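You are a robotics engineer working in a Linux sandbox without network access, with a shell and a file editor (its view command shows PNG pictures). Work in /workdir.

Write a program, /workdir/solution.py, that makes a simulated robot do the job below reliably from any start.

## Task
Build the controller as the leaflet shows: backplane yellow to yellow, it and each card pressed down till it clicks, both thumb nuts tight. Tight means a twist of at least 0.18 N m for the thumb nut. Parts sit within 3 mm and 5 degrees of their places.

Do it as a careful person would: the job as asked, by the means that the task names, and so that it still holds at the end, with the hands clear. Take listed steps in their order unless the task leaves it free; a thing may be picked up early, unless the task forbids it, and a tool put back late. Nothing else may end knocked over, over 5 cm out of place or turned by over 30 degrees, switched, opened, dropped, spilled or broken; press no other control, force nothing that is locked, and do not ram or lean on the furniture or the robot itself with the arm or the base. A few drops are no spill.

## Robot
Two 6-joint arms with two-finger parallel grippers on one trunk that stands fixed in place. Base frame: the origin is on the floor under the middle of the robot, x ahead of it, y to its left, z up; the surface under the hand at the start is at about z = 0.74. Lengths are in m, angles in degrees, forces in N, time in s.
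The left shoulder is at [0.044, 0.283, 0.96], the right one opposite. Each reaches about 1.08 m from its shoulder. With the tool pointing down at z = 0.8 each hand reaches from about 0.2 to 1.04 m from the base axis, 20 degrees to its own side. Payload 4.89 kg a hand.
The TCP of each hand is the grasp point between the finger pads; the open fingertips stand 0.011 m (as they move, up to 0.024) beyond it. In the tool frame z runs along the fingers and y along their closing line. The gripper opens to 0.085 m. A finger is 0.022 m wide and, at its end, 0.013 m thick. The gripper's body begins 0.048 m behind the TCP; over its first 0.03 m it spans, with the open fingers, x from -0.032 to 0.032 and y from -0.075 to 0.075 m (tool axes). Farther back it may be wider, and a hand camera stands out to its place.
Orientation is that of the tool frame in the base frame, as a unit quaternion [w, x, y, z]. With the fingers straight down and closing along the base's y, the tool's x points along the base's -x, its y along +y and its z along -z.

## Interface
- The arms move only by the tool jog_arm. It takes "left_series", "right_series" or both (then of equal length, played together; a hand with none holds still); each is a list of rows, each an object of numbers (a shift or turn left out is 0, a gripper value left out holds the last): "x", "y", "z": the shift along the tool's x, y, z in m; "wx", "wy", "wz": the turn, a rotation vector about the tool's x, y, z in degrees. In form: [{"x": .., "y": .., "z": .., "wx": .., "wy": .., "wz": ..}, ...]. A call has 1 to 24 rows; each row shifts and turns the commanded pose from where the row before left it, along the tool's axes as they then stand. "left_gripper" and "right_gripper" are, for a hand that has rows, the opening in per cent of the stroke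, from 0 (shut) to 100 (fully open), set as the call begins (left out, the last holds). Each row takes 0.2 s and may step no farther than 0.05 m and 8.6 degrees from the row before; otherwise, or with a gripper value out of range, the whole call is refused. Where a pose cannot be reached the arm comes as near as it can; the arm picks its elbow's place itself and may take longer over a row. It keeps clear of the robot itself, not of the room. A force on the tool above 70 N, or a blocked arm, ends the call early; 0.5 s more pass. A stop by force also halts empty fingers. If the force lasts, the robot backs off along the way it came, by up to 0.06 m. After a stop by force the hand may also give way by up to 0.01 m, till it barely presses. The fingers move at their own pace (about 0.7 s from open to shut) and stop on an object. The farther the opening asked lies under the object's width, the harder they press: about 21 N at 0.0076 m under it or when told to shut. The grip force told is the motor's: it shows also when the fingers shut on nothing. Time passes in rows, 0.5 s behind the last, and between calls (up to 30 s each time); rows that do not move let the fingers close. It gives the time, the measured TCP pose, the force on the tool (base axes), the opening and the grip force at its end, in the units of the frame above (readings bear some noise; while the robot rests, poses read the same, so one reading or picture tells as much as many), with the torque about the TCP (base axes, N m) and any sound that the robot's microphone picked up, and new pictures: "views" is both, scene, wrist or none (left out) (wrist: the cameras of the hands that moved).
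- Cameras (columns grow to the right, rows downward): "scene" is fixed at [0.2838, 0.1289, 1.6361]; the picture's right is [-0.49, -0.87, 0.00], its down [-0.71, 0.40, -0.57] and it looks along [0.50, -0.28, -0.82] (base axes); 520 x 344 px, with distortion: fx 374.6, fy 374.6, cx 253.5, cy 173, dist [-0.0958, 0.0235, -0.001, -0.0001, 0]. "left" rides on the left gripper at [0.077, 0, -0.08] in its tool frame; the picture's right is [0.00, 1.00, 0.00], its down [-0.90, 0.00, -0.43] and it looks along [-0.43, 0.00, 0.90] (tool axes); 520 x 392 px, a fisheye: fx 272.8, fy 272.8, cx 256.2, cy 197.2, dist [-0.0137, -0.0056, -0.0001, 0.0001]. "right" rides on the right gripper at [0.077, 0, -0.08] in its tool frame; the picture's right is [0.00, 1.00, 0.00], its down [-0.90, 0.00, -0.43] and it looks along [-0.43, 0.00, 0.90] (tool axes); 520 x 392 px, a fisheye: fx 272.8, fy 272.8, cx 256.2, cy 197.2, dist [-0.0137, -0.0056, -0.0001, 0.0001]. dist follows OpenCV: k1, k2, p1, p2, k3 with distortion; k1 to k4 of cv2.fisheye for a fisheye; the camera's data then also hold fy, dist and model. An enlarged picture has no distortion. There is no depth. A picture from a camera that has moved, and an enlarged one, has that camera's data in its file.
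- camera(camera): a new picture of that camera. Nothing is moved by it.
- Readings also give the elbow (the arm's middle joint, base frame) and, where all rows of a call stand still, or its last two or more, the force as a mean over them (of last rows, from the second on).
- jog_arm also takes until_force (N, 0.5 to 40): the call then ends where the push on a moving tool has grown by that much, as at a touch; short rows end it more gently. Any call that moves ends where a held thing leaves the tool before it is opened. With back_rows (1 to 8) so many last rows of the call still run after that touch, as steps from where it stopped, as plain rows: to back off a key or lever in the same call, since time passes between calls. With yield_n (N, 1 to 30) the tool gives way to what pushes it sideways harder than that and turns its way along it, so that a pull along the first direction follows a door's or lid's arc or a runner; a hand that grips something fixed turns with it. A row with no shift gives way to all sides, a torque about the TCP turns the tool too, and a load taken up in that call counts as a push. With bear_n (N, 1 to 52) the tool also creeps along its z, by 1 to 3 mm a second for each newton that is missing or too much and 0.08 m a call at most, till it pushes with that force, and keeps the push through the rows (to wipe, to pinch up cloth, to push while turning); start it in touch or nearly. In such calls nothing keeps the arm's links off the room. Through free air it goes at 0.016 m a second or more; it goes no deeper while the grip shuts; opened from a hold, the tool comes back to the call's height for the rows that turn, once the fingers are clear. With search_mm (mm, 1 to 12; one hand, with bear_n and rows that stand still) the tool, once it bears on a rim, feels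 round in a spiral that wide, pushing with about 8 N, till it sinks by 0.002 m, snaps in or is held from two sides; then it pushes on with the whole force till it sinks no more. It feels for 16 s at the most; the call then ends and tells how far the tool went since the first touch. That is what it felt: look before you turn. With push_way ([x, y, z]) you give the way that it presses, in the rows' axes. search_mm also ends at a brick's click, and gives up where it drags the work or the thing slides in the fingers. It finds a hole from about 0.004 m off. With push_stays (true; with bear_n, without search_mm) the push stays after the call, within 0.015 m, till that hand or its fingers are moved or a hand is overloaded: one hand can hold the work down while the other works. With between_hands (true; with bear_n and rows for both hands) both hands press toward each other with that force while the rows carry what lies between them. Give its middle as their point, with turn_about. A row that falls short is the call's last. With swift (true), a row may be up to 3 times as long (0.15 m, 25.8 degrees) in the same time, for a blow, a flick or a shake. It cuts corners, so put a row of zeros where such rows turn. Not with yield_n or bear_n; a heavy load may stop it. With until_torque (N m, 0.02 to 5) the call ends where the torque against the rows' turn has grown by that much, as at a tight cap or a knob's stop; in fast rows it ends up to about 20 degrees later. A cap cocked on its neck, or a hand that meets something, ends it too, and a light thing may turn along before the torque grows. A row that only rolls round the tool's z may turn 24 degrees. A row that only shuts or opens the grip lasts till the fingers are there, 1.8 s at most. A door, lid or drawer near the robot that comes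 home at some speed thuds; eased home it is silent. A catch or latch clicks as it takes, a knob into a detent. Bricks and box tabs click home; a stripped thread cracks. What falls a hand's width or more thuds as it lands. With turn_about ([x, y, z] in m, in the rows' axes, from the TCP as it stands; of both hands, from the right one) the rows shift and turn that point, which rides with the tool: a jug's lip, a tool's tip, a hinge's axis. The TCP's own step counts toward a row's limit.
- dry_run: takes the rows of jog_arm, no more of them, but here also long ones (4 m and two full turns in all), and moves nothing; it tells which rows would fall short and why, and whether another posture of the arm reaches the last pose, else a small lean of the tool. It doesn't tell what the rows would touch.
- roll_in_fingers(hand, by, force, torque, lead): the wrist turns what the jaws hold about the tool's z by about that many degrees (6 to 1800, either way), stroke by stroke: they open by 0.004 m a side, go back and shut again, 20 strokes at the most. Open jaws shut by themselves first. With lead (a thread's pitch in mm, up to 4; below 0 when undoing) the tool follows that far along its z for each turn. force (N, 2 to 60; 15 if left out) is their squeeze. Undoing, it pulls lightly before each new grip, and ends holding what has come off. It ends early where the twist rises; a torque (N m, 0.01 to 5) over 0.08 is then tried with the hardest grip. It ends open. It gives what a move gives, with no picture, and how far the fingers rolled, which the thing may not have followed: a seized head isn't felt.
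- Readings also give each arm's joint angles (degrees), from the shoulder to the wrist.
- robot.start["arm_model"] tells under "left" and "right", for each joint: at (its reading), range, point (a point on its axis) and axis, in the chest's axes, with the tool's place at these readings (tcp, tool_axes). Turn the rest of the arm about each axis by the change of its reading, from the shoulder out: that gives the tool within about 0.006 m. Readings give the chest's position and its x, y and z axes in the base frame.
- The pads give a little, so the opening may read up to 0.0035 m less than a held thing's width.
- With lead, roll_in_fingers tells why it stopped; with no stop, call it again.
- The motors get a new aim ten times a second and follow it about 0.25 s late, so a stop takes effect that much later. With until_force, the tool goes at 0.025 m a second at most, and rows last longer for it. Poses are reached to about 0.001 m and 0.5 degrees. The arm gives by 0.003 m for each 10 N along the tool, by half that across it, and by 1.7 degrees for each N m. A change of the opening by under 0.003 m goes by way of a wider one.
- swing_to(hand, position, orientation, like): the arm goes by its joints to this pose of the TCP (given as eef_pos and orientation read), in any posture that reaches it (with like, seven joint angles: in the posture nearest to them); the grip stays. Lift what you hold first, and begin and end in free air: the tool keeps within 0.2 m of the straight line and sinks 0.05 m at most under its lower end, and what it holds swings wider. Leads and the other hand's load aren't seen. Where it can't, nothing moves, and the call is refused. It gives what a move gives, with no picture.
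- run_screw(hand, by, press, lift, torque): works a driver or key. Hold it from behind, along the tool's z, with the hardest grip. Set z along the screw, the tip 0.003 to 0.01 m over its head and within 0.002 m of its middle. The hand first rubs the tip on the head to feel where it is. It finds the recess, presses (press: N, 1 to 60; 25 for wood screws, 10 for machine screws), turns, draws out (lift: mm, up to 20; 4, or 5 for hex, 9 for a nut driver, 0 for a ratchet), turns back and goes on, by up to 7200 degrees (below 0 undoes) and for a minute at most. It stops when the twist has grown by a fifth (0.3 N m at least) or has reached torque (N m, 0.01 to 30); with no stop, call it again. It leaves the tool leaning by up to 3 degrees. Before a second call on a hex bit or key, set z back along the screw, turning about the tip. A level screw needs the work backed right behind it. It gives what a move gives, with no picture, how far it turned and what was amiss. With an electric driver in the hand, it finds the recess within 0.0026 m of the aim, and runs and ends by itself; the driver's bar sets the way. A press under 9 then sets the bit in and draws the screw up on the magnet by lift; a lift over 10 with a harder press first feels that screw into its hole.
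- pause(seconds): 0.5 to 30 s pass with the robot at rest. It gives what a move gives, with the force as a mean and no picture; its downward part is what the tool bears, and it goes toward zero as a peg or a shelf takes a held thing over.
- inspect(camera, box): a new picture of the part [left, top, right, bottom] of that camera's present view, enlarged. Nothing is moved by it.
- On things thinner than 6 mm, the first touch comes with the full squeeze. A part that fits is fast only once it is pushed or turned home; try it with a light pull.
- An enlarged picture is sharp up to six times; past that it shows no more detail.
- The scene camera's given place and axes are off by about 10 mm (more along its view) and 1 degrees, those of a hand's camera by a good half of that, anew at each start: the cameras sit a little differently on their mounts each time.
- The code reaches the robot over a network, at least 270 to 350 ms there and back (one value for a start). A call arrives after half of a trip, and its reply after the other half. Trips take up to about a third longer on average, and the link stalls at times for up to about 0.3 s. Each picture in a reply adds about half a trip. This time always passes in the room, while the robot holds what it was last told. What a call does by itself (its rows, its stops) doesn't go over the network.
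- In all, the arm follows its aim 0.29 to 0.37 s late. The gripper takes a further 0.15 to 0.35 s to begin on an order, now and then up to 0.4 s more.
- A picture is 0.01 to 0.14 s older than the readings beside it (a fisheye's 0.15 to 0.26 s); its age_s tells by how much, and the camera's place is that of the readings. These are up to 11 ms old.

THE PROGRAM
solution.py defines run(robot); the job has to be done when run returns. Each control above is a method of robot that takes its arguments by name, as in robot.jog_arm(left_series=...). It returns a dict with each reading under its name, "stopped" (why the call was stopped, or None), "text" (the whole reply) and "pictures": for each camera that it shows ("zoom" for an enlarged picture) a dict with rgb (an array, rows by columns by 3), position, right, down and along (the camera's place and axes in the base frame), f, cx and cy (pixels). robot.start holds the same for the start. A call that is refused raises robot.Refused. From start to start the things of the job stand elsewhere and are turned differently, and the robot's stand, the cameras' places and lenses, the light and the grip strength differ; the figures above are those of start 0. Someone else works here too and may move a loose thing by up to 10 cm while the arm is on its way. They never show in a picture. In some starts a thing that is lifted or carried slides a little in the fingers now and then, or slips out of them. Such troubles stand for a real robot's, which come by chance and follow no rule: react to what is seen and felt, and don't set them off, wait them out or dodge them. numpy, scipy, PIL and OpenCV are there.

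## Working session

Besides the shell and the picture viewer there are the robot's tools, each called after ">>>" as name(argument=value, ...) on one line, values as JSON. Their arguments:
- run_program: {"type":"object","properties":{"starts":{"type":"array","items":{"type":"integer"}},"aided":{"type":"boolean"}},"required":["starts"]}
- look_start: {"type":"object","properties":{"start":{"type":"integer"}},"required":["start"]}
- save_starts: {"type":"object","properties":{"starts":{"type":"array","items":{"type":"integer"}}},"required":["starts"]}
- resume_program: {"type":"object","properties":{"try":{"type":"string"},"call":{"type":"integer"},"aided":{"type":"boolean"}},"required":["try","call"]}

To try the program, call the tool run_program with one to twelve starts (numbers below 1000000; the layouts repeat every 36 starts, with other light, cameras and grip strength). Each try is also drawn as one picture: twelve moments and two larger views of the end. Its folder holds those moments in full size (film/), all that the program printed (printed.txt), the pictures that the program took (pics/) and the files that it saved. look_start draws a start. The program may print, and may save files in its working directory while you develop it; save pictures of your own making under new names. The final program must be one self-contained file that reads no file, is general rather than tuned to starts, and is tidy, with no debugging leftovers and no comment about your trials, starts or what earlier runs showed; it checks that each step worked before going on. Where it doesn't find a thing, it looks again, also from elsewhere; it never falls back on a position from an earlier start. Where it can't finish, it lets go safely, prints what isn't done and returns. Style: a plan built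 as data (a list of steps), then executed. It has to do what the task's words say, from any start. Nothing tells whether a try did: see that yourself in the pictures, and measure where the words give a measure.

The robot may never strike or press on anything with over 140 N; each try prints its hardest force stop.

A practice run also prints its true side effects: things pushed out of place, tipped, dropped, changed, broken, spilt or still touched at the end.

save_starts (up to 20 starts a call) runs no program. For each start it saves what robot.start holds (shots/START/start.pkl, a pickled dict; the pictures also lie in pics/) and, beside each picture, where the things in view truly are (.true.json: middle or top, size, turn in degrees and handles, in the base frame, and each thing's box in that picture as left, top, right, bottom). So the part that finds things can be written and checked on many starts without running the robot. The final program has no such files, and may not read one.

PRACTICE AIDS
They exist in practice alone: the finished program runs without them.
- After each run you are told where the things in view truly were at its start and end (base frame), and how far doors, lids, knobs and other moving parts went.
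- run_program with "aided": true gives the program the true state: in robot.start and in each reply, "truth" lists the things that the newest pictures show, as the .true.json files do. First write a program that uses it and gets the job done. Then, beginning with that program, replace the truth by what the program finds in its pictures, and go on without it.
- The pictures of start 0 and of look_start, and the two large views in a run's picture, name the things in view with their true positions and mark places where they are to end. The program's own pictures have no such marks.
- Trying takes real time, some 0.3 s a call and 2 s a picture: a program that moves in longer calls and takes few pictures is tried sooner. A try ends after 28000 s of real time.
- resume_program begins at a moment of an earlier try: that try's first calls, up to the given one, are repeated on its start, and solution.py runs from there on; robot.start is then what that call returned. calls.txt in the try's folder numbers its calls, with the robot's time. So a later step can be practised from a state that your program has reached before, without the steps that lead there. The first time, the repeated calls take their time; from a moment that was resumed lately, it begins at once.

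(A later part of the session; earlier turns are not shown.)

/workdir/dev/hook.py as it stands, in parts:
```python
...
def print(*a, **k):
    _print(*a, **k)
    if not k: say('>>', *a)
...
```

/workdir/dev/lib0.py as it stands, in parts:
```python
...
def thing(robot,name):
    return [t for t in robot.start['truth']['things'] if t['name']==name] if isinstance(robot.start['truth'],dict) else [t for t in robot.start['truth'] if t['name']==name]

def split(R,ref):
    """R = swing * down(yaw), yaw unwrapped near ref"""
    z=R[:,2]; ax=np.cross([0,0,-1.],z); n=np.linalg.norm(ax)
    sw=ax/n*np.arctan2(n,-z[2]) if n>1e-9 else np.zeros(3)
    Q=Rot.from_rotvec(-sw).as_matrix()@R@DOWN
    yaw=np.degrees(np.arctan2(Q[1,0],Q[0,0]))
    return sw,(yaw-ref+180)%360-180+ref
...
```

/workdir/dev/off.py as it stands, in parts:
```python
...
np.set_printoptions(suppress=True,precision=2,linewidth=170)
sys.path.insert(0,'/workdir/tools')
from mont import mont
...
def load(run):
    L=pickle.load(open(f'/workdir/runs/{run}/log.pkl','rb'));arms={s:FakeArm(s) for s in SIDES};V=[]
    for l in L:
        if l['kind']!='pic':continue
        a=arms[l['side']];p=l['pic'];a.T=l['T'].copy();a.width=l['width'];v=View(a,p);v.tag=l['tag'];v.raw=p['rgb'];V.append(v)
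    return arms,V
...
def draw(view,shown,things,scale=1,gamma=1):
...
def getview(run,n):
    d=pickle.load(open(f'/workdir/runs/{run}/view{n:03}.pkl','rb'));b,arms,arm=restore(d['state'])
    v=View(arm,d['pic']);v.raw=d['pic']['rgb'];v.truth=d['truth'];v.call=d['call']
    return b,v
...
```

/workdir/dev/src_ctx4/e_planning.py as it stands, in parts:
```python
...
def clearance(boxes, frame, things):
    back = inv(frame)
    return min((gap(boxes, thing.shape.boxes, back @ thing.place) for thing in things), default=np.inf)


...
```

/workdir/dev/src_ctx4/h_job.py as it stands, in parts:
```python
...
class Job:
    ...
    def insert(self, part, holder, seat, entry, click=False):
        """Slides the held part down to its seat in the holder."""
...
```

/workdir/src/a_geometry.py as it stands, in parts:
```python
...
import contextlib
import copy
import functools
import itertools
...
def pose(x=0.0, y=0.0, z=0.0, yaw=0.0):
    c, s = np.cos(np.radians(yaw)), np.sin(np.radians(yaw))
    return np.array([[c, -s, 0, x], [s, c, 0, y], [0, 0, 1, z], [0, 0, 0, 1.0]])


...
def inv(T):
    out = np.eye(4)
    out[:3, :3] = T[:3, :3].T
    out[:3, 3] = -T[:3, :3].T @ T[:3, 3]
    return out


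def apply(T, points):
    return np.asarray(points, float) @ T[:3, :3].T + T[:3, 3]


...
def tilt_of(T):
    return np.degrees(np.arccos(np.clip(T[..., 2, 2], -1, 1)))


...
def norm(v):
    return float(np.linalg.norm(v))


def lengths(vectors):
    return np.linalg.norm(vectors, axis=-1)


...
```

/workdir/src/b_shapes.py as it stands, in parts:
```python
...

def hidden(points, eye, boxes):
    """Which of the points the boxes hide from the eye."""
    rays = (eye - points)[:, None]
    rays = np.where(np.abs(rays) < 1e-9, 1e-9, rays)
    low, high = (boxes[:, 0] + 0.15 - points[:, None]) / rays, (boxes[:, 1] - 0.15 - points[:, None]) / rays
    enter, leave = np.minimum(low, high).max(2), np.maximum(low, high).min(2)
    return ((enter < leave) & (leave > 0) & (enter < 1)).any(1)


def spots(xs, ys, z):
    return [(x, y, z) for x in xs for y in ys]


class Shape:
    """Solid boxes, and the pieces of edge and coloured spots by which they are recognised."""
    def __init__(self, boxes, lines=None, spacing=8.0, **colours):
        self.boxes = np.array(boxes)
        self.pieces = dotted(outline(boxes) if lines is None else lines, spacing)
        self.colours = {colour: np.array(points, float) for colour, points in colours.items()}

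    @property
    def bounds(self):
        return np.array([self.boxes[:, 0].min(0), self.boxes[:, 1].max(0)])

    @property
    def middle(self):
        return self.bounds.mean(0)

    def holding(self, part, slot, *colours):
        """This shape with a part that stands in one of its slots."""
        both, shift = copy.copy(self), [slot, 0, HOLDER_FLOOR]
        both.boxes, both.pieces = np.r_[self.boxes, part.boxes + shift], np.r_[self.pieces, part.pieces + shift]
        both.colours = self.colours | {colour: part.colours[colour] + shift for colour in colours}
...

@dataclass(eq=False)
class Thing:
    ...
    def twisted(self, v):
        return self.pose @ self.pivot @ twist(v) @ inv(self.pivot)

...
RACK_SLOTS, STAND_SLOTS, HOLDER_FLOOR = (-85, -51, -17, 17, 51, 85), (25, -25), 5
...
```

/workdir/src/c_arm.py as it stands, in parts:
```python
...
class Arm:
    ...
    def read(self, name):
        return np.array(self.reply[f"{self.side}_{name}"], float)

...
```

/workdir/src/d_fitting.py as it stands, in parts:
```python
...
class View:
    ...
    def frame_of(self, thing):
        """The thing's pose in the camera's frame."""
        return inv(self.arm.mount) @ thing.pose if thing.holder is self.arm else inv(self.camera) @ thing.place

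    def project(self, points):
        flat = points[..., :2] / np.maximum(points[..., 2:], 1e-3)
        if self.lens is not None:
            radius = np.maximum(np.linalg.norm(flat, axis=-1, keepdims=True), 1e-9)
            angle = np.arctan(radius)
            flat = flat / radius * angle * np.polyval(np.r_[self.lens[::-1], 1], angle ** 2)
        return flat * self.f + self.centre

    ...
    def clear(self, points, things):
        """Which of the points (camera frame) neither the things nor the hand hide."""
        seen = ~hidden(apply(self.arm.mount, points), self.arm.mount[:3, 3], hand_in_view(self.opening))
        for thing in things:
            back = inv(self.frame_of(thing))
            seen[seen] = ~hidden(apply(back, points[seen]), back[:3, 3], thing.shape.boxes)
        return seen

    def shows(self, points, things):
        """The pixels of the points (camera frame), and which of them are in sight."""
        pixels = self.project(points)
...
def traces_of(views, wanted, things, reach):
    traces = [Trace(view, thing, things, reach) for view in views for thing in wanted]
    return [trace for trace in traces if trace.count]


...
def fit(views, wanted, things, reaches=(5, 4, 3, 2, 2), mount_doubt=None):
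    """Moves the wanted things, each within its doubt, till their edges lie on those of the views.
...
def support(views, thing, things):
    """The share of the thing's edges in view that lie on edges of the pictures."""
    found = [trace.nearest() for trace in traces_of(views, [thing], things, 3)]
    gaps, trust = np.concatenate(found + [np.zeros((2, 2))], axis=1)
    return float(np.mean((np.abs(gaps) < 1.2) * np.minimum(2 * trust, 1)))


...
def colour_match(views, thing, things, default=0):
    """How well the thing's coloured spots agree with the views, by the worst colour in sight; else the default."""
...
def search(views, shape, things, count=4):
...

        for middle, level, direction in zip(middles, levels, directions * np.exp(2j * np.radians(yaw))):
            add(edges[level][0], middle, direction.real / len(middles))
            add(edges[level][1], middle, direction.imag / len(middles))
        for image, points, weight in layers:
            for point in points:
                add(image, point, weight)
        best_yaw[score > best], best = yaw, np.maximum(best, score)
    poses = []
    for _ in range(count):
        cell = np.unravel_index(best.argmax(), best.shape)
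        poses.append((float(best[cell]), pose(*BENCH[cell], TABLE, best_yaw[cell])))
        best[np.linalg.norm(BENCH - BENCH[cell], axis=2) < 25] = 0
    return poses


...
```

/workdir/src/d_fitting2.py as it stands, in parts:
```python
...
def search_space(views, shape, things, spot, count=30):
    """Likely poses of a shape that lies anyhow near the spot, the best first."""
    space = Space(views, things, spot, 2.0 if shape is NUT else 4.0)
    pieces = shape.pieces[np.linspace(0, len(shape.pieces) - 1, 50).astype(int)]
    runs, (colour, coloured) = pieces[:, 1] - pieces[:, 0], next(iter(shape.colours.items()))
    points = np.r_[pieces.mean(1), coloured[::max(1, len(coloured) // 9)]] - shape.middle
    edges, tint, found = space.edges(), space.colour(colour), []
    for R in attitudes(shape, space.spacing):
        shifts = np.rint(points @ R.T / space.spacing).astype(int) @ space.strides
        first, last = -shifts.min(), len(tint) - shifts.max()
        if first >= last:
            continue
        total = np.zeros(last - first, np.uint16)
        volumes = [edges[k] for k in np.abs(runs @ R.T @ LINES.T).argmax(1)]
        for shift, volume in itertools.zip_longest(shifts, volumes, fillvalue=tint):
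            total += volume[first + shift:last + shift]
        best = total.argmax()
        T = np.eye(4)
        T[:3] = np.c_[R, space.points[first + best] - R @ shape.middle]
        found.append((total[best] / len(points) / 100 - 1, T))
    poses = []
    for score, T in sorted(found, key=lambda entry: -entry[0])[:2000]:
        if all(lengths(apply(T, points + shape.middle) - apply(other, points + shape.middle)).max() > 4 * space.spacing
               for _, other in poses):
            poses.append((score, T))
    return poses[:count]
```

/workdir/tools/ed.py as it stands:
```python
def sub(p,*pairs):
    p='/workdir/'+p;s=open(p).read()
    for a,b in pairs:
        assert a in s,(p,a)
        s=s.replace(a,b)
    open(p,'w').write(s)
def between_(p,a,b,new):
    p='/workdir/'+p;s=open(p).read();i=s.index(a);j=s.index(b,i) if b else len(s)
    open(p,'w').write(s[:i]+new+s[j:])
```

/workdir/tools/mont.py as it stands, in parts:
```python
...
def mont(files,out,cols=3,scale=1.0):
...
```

View /workdir/v/a.png

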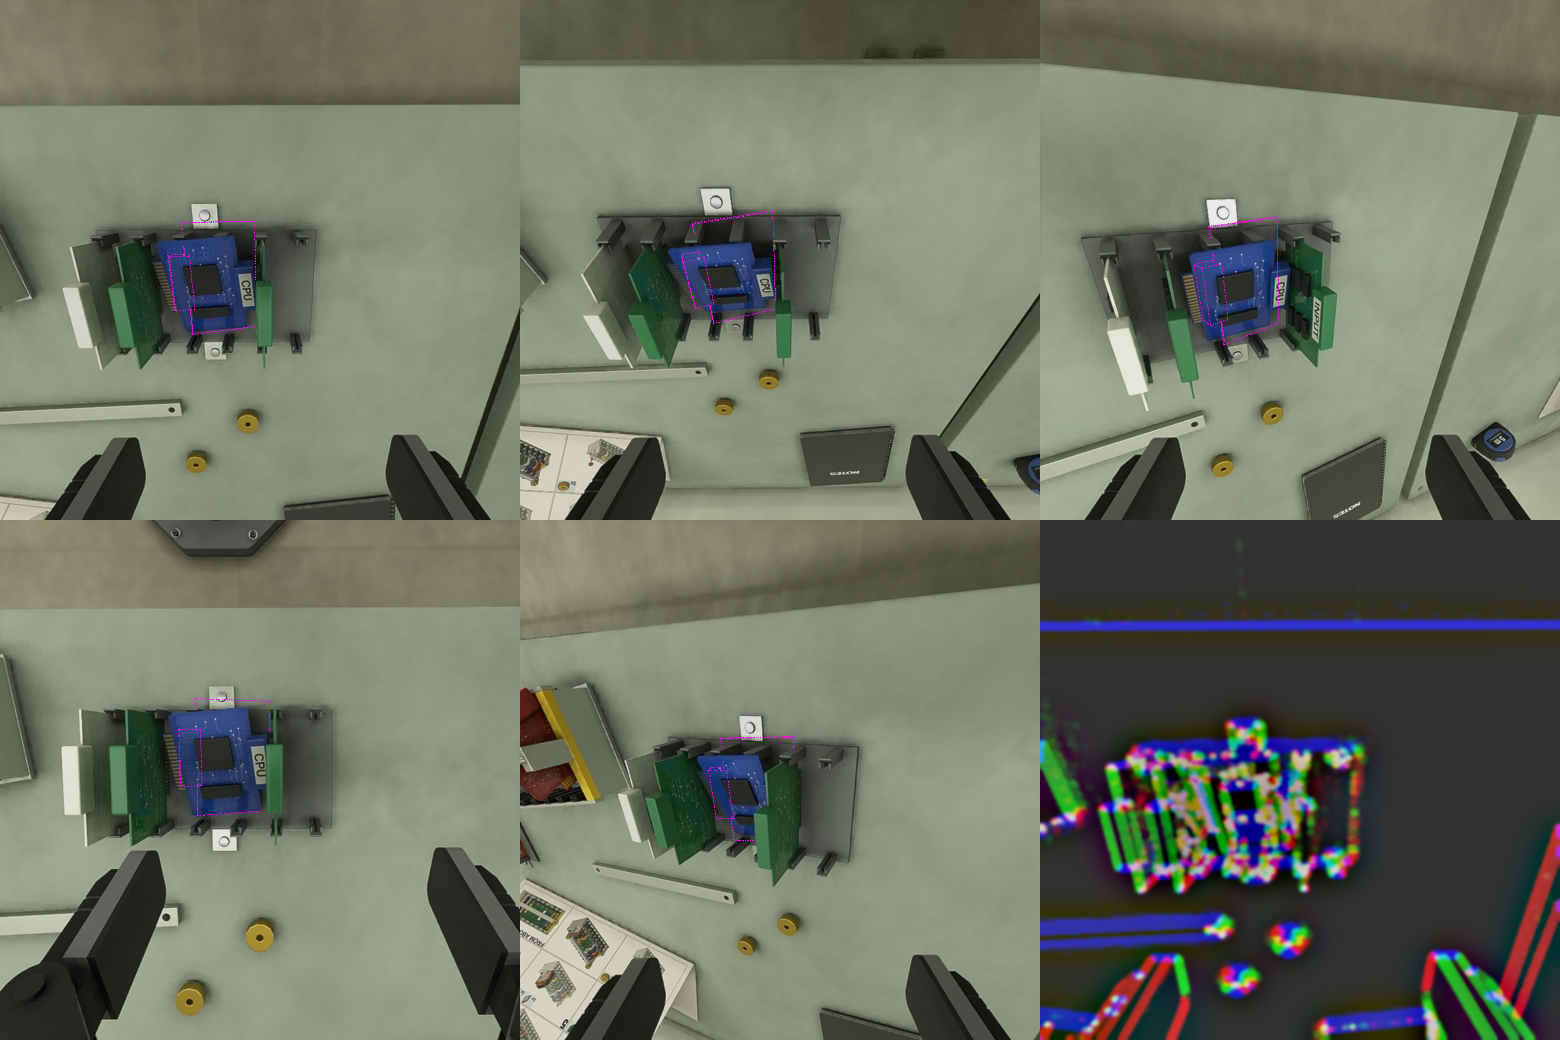

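```bash
cd /workdir && cat > /tmp/e.py <<'E'
import sys;sys.path.insert(0,'/workdir/tools')
from ed import *
between_('src/b_shapes.py','        self.colours = {colour: np.array','@dataclass(eq=False)','''        self.colours = {colour: np.array(points, float) for colour, points in colours.items()}
        self.bounds = np.array([self.boxes[:, 0].min(0), self.boxes[:, 1].max(0)])
        self.middle = self.bounds.mean(0)

    def holding(self, part, slot, *colours):
        """This shape with a part that stands in one of its slots."""
        shift = [slot, 0, HOLDER_FLOOR]
        both = Shape(np.r_[self.boxes, part.boxes + shift], **self.colours,
                     **{colour: part.colours[colour] + shift for colour in colours})
        both.pieces = np.r_[self.pieces, part.pieces + shift]
        return both


''')
sub('src/a_geometry.py',('import copy\n',''))
between_('src/b_shapes.py','def hidden(','def spots','''def hidden(points, eye, boxes):
    """Which of the points the boxes hide from the eye."""
    rays = (eye - points).T
    rays = 1 / np.where(np.abs(rays) < 1e-9, 1e-9, rays)[:, None]
    low, high = ((boxes[:, k].T[..., None] + inset - points.T[:, None]) * rays for k, inset in ((0, 0.15), (1, -0.15)))
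    enter, leave = np.minimum(low, high).max(0), np.maximum(low, high).min(0)
    return ((enter < leave) & (leave > 0) & (enter < 1)).any(0)


''')
sub('src/d_fitting.py',('''            back = inv(self.frame_of(thing))
            seen[seen] = ~hidden(apply(back, points[seen]), back[:3, 3], thing.shape.boxes)
''','''            back = inv(self.frame_of(thing))
            local = apply(back, points)
            behind = seen & hidden(local, back[:3, 3], thing.shape.bounds[None])
            if behind.any():
                seen[behind] = ~hidden(local[behind], back[:3, 3], thing.shape.boxes)
'''))
between_('src/d_fitting2.py','    poses = []\n    for score, T in sorted','','''    scores, poses = map(np.array, zip(*found))
    outlines, chosen = shape.pieces[::10, 0] @ poses[:, :3, :3].transpose(0, 2, 1) + poses[:, None, :3, 3], []
    for _ in range(count):
        best = scores.argmax()
        chosen.append(poses[best])
        scores[lengths(outlines - outlines[best]).max(1) < 4.5 * space.spacing] = -np.inf
    return chosen
''')
sub('src/d_fitting2.py',('found.append((total[best] / len(points) / 100 - 1, T))','found.append((float(total[best]), T))'))
E
python3 /tmp/e.py
cat > dev/drops.py <<'E'
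exec(open('/workdir/dev/off.py').read())
import os
def scene(run,n):
    d=pickle.load(open(f'/workdir/runs/{run}/drop{n}.pkl','rb'));V=[]
    for k in d['views']:
        b,v=getview(run,k)
        if V: v.arm=V[0].arm
        V.append(v)
    part=b.parts[d['k']];key=part.name.split()[0]
    ts=[t for v in V for t in v.truth if key in t['name'] and t['centre'][2]>.7 and 'capsule' not in t['name']]
    if key in('green','thumb'): ts=[t for t in ts if all(norm(apply(p.place,p.shape.middle)-np.array(t['centre'])*1000)>8 for p in b.things if p.name==part.name)]
    t=min(ts,key=lambda t:norm(np.array(t['centre'])[:2]*1000-d['at'][:2,3])) if ts else None
    return b,V,part,d['at'],t
def terr(part,T,t):
    if not t: return 'no truth'
    c=apply(T,part.shape.middle)-np.array(t['centre'])*1000
    return f"d {norm(c):.1f} tilt {tilt_of(T):.0f}/{t['tilt']}"
ALL=[f"{f.split('/')[-2][9:]}.{f[-5]}" for f in sorted(glob.glob('/workdir/runs/027_*/drop*.pkl'))]
if __name__=='__main__':
    for a in eval(sys.argv[1]):
        s,n=a.split('.');b,V,part,at,t=scene(f'027_start{s}',n);t0=time.time()
        P=search_space(V,part.shape,b.things,at[:3,3]);t1=time.time();R=[]
        things=b.things+[part]
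        for k,part.pose in enumerate(P):
            fit(V,{part:(6,6,6,8,8,8)},things,(8,6,4,3,2,2))
            R.append((support(V,part,things),colour_match(V,part,things),sum(t.count for t in traces_of(V,[part],things,1))/len(V)/len(part.shape.pieces),k,part.pose))
        pickle.dump((P,R),open(f'/tmp/dr{a}.pkl','wb'))
        R.sort(key=lambda r:-r[0]-.3*r[1])
        print(a,part.name,f'{t1-t0:.0f}+{time.time()-t1:.0f}s',' | '.join(f"{r[0]:.2f} {r[1]:.2f} {r[2]:.2f} #{r[3]} {terr(part,r[4],t)}" for r in R[:2]),flush=True)
E
export OMP_NUM_THREADS=1 OPENBLAS_NUM_THREADS=1; (python3 dev/drops.py 'ALL[::2]' > /tmp/o1 2>&1 &) ; timeout 570 python3 dev/drops.py 'ALL[1::2]' > /tmp/o2 2>&1; sort /tmp/o1 /tmp/o2
```

```text
0.0 yellow card 26+9s 0.88 0.95 0.33 #19 d 4.7 tilt 3/3 | 0.76 0.96 0.39 #22 d 1.1 tilt 4/3
0.1 blue card 25+7s 0.70 0.00 0.39 #6 no truth | 0.60 0.00 0.32 #19 no truth
0.3 fan cassette 25+12s 0.91 1.00 0.46 #0 d 1.0 tilt 120/120 | 0.76 0.89 0.50 #9 d 13.0 tilt 59/120
0.4 thumb nut 23+5s 0.74 0.97 0.39 #29 d 152.5 tilt 43/180 | 0.66 0.93 0.43 #0 d 147.0 tilt 86/180
1.0 red card 23+9s 0.84 0.81 0.43 #0 d 6.4 tilt 68/67 | 0.63 0.70 0.46 #7 d 4.6 tilt 67/67
1.1 yellow card 25+10s 0.88 0.96 0.52 #6 d 0.8 tilt 110/109 | 0.88 0.96 0.53 #0 d 0.8 tilt 110/109
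1.2 blue card 20+7s 0.55 0.93 0.44 #5 d 14.0 tilt 104/90 | 0.54 0.90 0.46 #1 d 10.3 tilt 96/90
1.3 air filter 21+8s 0.61 0.00 0.41 #25 d 267.9 tilt 72/90 | 0.47 0.01 0.39 #7 d 271.4 tilt 140/90
11.0 green card 21+8s 0.58 0.80 0.44 #0 d 4.5 tilt 21/25 | 0.52 0.79 0.42 #4 d 6.2 tilt 34/25
11.1 white card 21+6s 0.94 0.67 0.43 #0 d 1.4 tilt 39/39 | 0.59 0.78 0.27 #29 d 183.3 tilt 144/39
11.2 yellow card 22+8s 0.83 0.93 0.54 #3 d 3.6 tilt 92/92 | 0.83 0.93 0.54 #11 d 3.6 tilt 92/92
11.3 fan cassette 21+10s 0.48 0.63 0.55 #1 no truth | 0.45 0.68 0.41 #9 no truth
11.4 backplane 31+12s 0.92 0.74 0.74 #0 d 1.7 tilt 1/0 | 0.94 0.00 0.20 #3 d 10.4 tilt 179/0
3.0 yellow card 20+9s 0.71 0.97 0.44 #2 d 1.5 tilt 30/31 | 0.72 0.85 0.43 #0 d 5.0 tilt 30/31
3.1 green card 23+9s 0.81 0.95 0.49 #0 d 1.7 tilt 22/22 | 0.80 0.68 0.49 #1 d 1.9 tilt 22/22
3.2 red card 22+8s 0.75 0.00 0.40 #8 no truth | 0.72 0.00 0.44 #19 no truth
3.3 air filter 25+8s 0.69 0.00 0.27 #2 no truth | 0.68 0.00 0.32 #1 no truth
3.4 retaining bar 22+7s 0.81 1.00 0.66 #18 d 2.7 tilt 178/0 | 0.80 1.00 0.74 #0 d 2.5 tilt 2/0
5.0 white card 29+9s 0.84 0.89 0.52 #0 d 2.3 tilt 52/51 | 0.48 0.94 0.54 #1 d 6.2 tilt 45/51
5.1 yellow card 27+9s 0.77 0.93 0.41 #0 d 1.5 tilt 22/22 | 0.76 0.93 0.41 #1 d 1.5 tilt 22/22
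5.2 blue card 28+9s 0.75 0.98 0.47 #0 d 1.0 tilt 33/33 | 0.70 0.96 0.46 #26 d 0.7 tilt 32/33
5.3 air filter 31+10s 0.88 0.93 0.50 #0 d 2.1 tilt 90/90 | 0.80 0.94 0.48 #4 d 2.7 tilt 91/90
5.4 thumb nut 21+7s 0.89 0.98 0.48 #26 d 1.9 tilt 3/0 | 0.88 0.98 0.49 #6 d 1.6 tilt 4/0
6.0 white card 28+9s 0.88 0.60 0.45 #0 d 1.5 tilt 44/43 | 0.51 0.75 0.38 #15 d 60.8 tilt 89/43
6.1 blue card 28+8s 0.86 0.86 0.48 #2 d 0.5 tilt 69/70 | 0.83 0.86 0.48 #0 d 0.7 tilt 69/70
6.2 green card 30+10s 0.70 0.85 0.49 #0 d 0.4 tilt 45/45 | 0.47 0.84 0.54 #14 d 21.6 tilt 35/45
6.3 fan cassette 20+6s 0.85 0.96 0.36 #2 d 0.9 tilt 0/0 | 0.85 0.96 0.36 #4 d 0.9 tilt 0/0
7.0 green card 21+6s 0.78 0.81 0.25 #1 d 2.0 tilt 1/2 | 0.75 0.80 0.25 #19 d 3.3 tilt 1/2
7.1 red card 19+7s 0.91 0.89 0.35 #1 d 2.2 tilt 2/2 | 0.90 0.89 0.35 #20 d 2.2 tilt 2/2
7.2 blue card 21+7s 0.83 0.99 0.32 #6 d 1.3 tilt 1/1 | 0.78 0.99 0.31 #0 d 2.2 tilt 3/1
7.3 fan cassette 22+11s 0.83 1.00 0.47 #0 d 0.8 tilt 16/17 | 0.80 0.98 0.46 #1 d 2.2 tilt 20/17
7.4 thumb nut 20+4s 0.50 0.01 0.42 #16 d 247.0 tilt 64/0 | 0.46 0.01 0.48 #8 d 238.5 tilt 77/0
9.0 red card 21+7s 0.80 0.90 0.47 #0 d 1.6 tilt 47/47 | 0.77 0.62 0.53 #1 d 7.2 tilt 47/47
9.1 yellow card 22+7s 0.89 0.96 0.41 #1 d 1.3 tilt 6/6 | 0.86 0.96 0.41 #2 d 1.1 tilt 4/6
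9.3 fan cassette 24+8s 0.88 1.00 0.46 #0 d 1.3 tilt 95/94 | 0.85 1.00 0.45 #5 d 1.1 tilt 94/94
```

```bash
cd /workdir && sleep 60; sort /tmp/o1 /tmp/o2 | grep "^9\.[24]"; cat > /tmp/c.py <<'E'
__name__='x'
exec(open('/workdir/dev/drops.py').read())
ims=[]
for a in ('1.2','11.0'):
    s,n=a.split('.');b,V,part,at,t=scene(f'027_start{s}',n);print(t)
    P,R=pickle.load(open(f'/tmp/dr{a}.pkl','rb'));things=b.things+[part]
    R.sort(key=lambda r:-r[0]-.3*r[1]);best=R[0][4]
    # start from the true middle with many attitudes near the best ones
    T=[]
    for r in R[:6]:
      for fl in ((0,0,0),(0,180,0),(180,0,0)):
        part.pose=r[4];part.pose=part.twisted((0,0,0,*fl));part.pose[:3,3]+=np.array(t['centre'])*1000-apply(part.pose,part.shape.middle)
        fit(V,{part:(6,6,6,8,8,8)},things,(10,8,6,4,3,2,2));T.append((support(V,part,things),part.pose))
    T.sort(key=lambda x:-x[0]);part.pose=T[0][1];print(T[0][0],terr(part,part.pose,t),clearance(part.shape.boxes,part.pose,b.things))
    print('nearest candidates',sorted((round(min(lengths(apply(p@pose(yaw=y),part.shape.pieces[:,0])-apply(part.pose,part.shape.pieces[:,0])).max() for y in(0,180))),k) for k,p in enumerate(P))[:3])
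    for v in V[:3]:
        u=v.project(apply(v.frame_of(part),part.shape.middle))*2.5;ims.append(cv2.getRectSubPix(draw(v,[part],things,2.5),(440,440),tuple(map(float,u))))
mont(ims,'v/a.png',3)
E
python3 /tmp/c.py
```

```text
9.2 white card 21+5s 0.88 0.23 0.55 #6 d 226.2 tilt 56/91 | 0.47 0.89 0.24 #15 d 96.4 tilt 137/91
9.4 thumb nut 17+4s 0.87 0.97 0.47 #12 d 3.4 tilt 2/180 | 0.69 0.97 0.57 #18 d 5.6 tilt 114/180
{'name': 'blue plug-in card', 'centre': [0.784, 0.152, 0.765], 'size': [0.012, 0.1, 0.087], 'yaw': 4.0, 'tilt': 90, 'foot_top_z': [0.74, 0.789]}
0.837425885312178 d 1.1 tilt 90/90 -0.16353547588267503
nearest candidates [(11, 12), (23, 20), (24, 5)]
{'name': 'green plug-in card', 'centre': [0.699, -0.201, 0.813], 'size': [0.012, 0.1, 0.087], 'yaw': -83.0, 'tilt': 25, 'foot_top_z': [0.752, 0.874]}
0.7535099819666002 d 2.0 tilt 24/25 -4.418587144599245
nearest candidates [(12, 0), (14, 22), (20, 4)]
```

View /workdir/v/a.png

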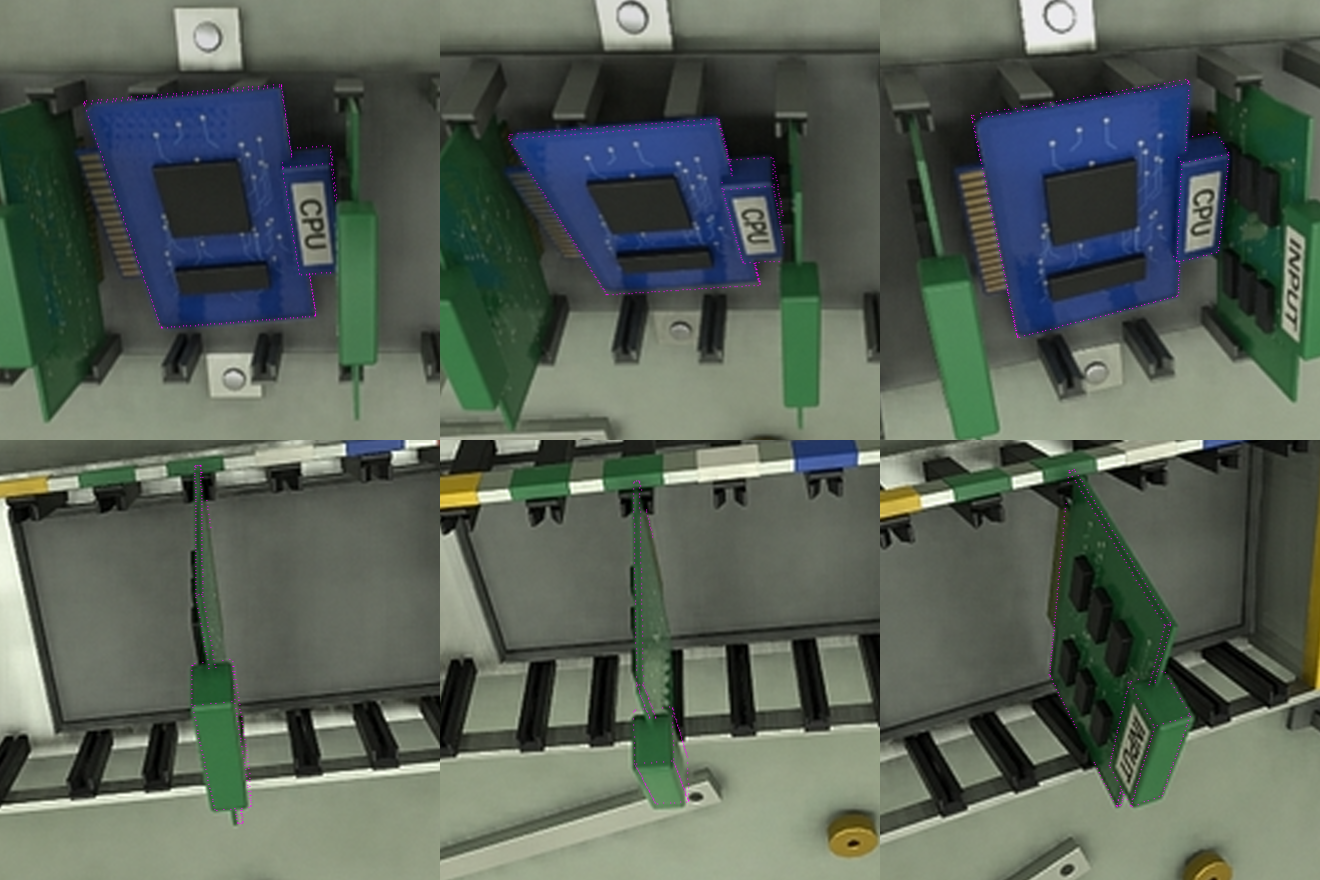

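```bash
cd /workdir; ls; wc -l src/* dev/src_ctx4/*
```

```text
dev
pics
runs
shots
solution.py
src
start0
tools
v
   111 src/a_geometry.py
   182 src/b_shapes.py
   182 src/c_arm.py
   333 src/d_fitting.py
   103 src/d_fitting2.py
    66 src/e_planning.py
    57 src/f_plan.py
   271 src/g_bench.py
   309 src/h_job.py
    10 src/z_run.py
   102 dev/src_ctx4/a_geometry.py
   171 dev/src_ctx4/b_shapes.py
   176 dev/src_ctx4/c_arm.py
   321 dev/src_ctx4/d_fitting.py
    66 dev/src_ctx4/e_planning.py
    57 dev/src_ctx4/f_plan.py
   271 dev/src_ctx4/g_bench.py
   309 dev/src_ctx4/h_job.py
    10 dev/src_ctx4/z_run.py
  3107 total
```

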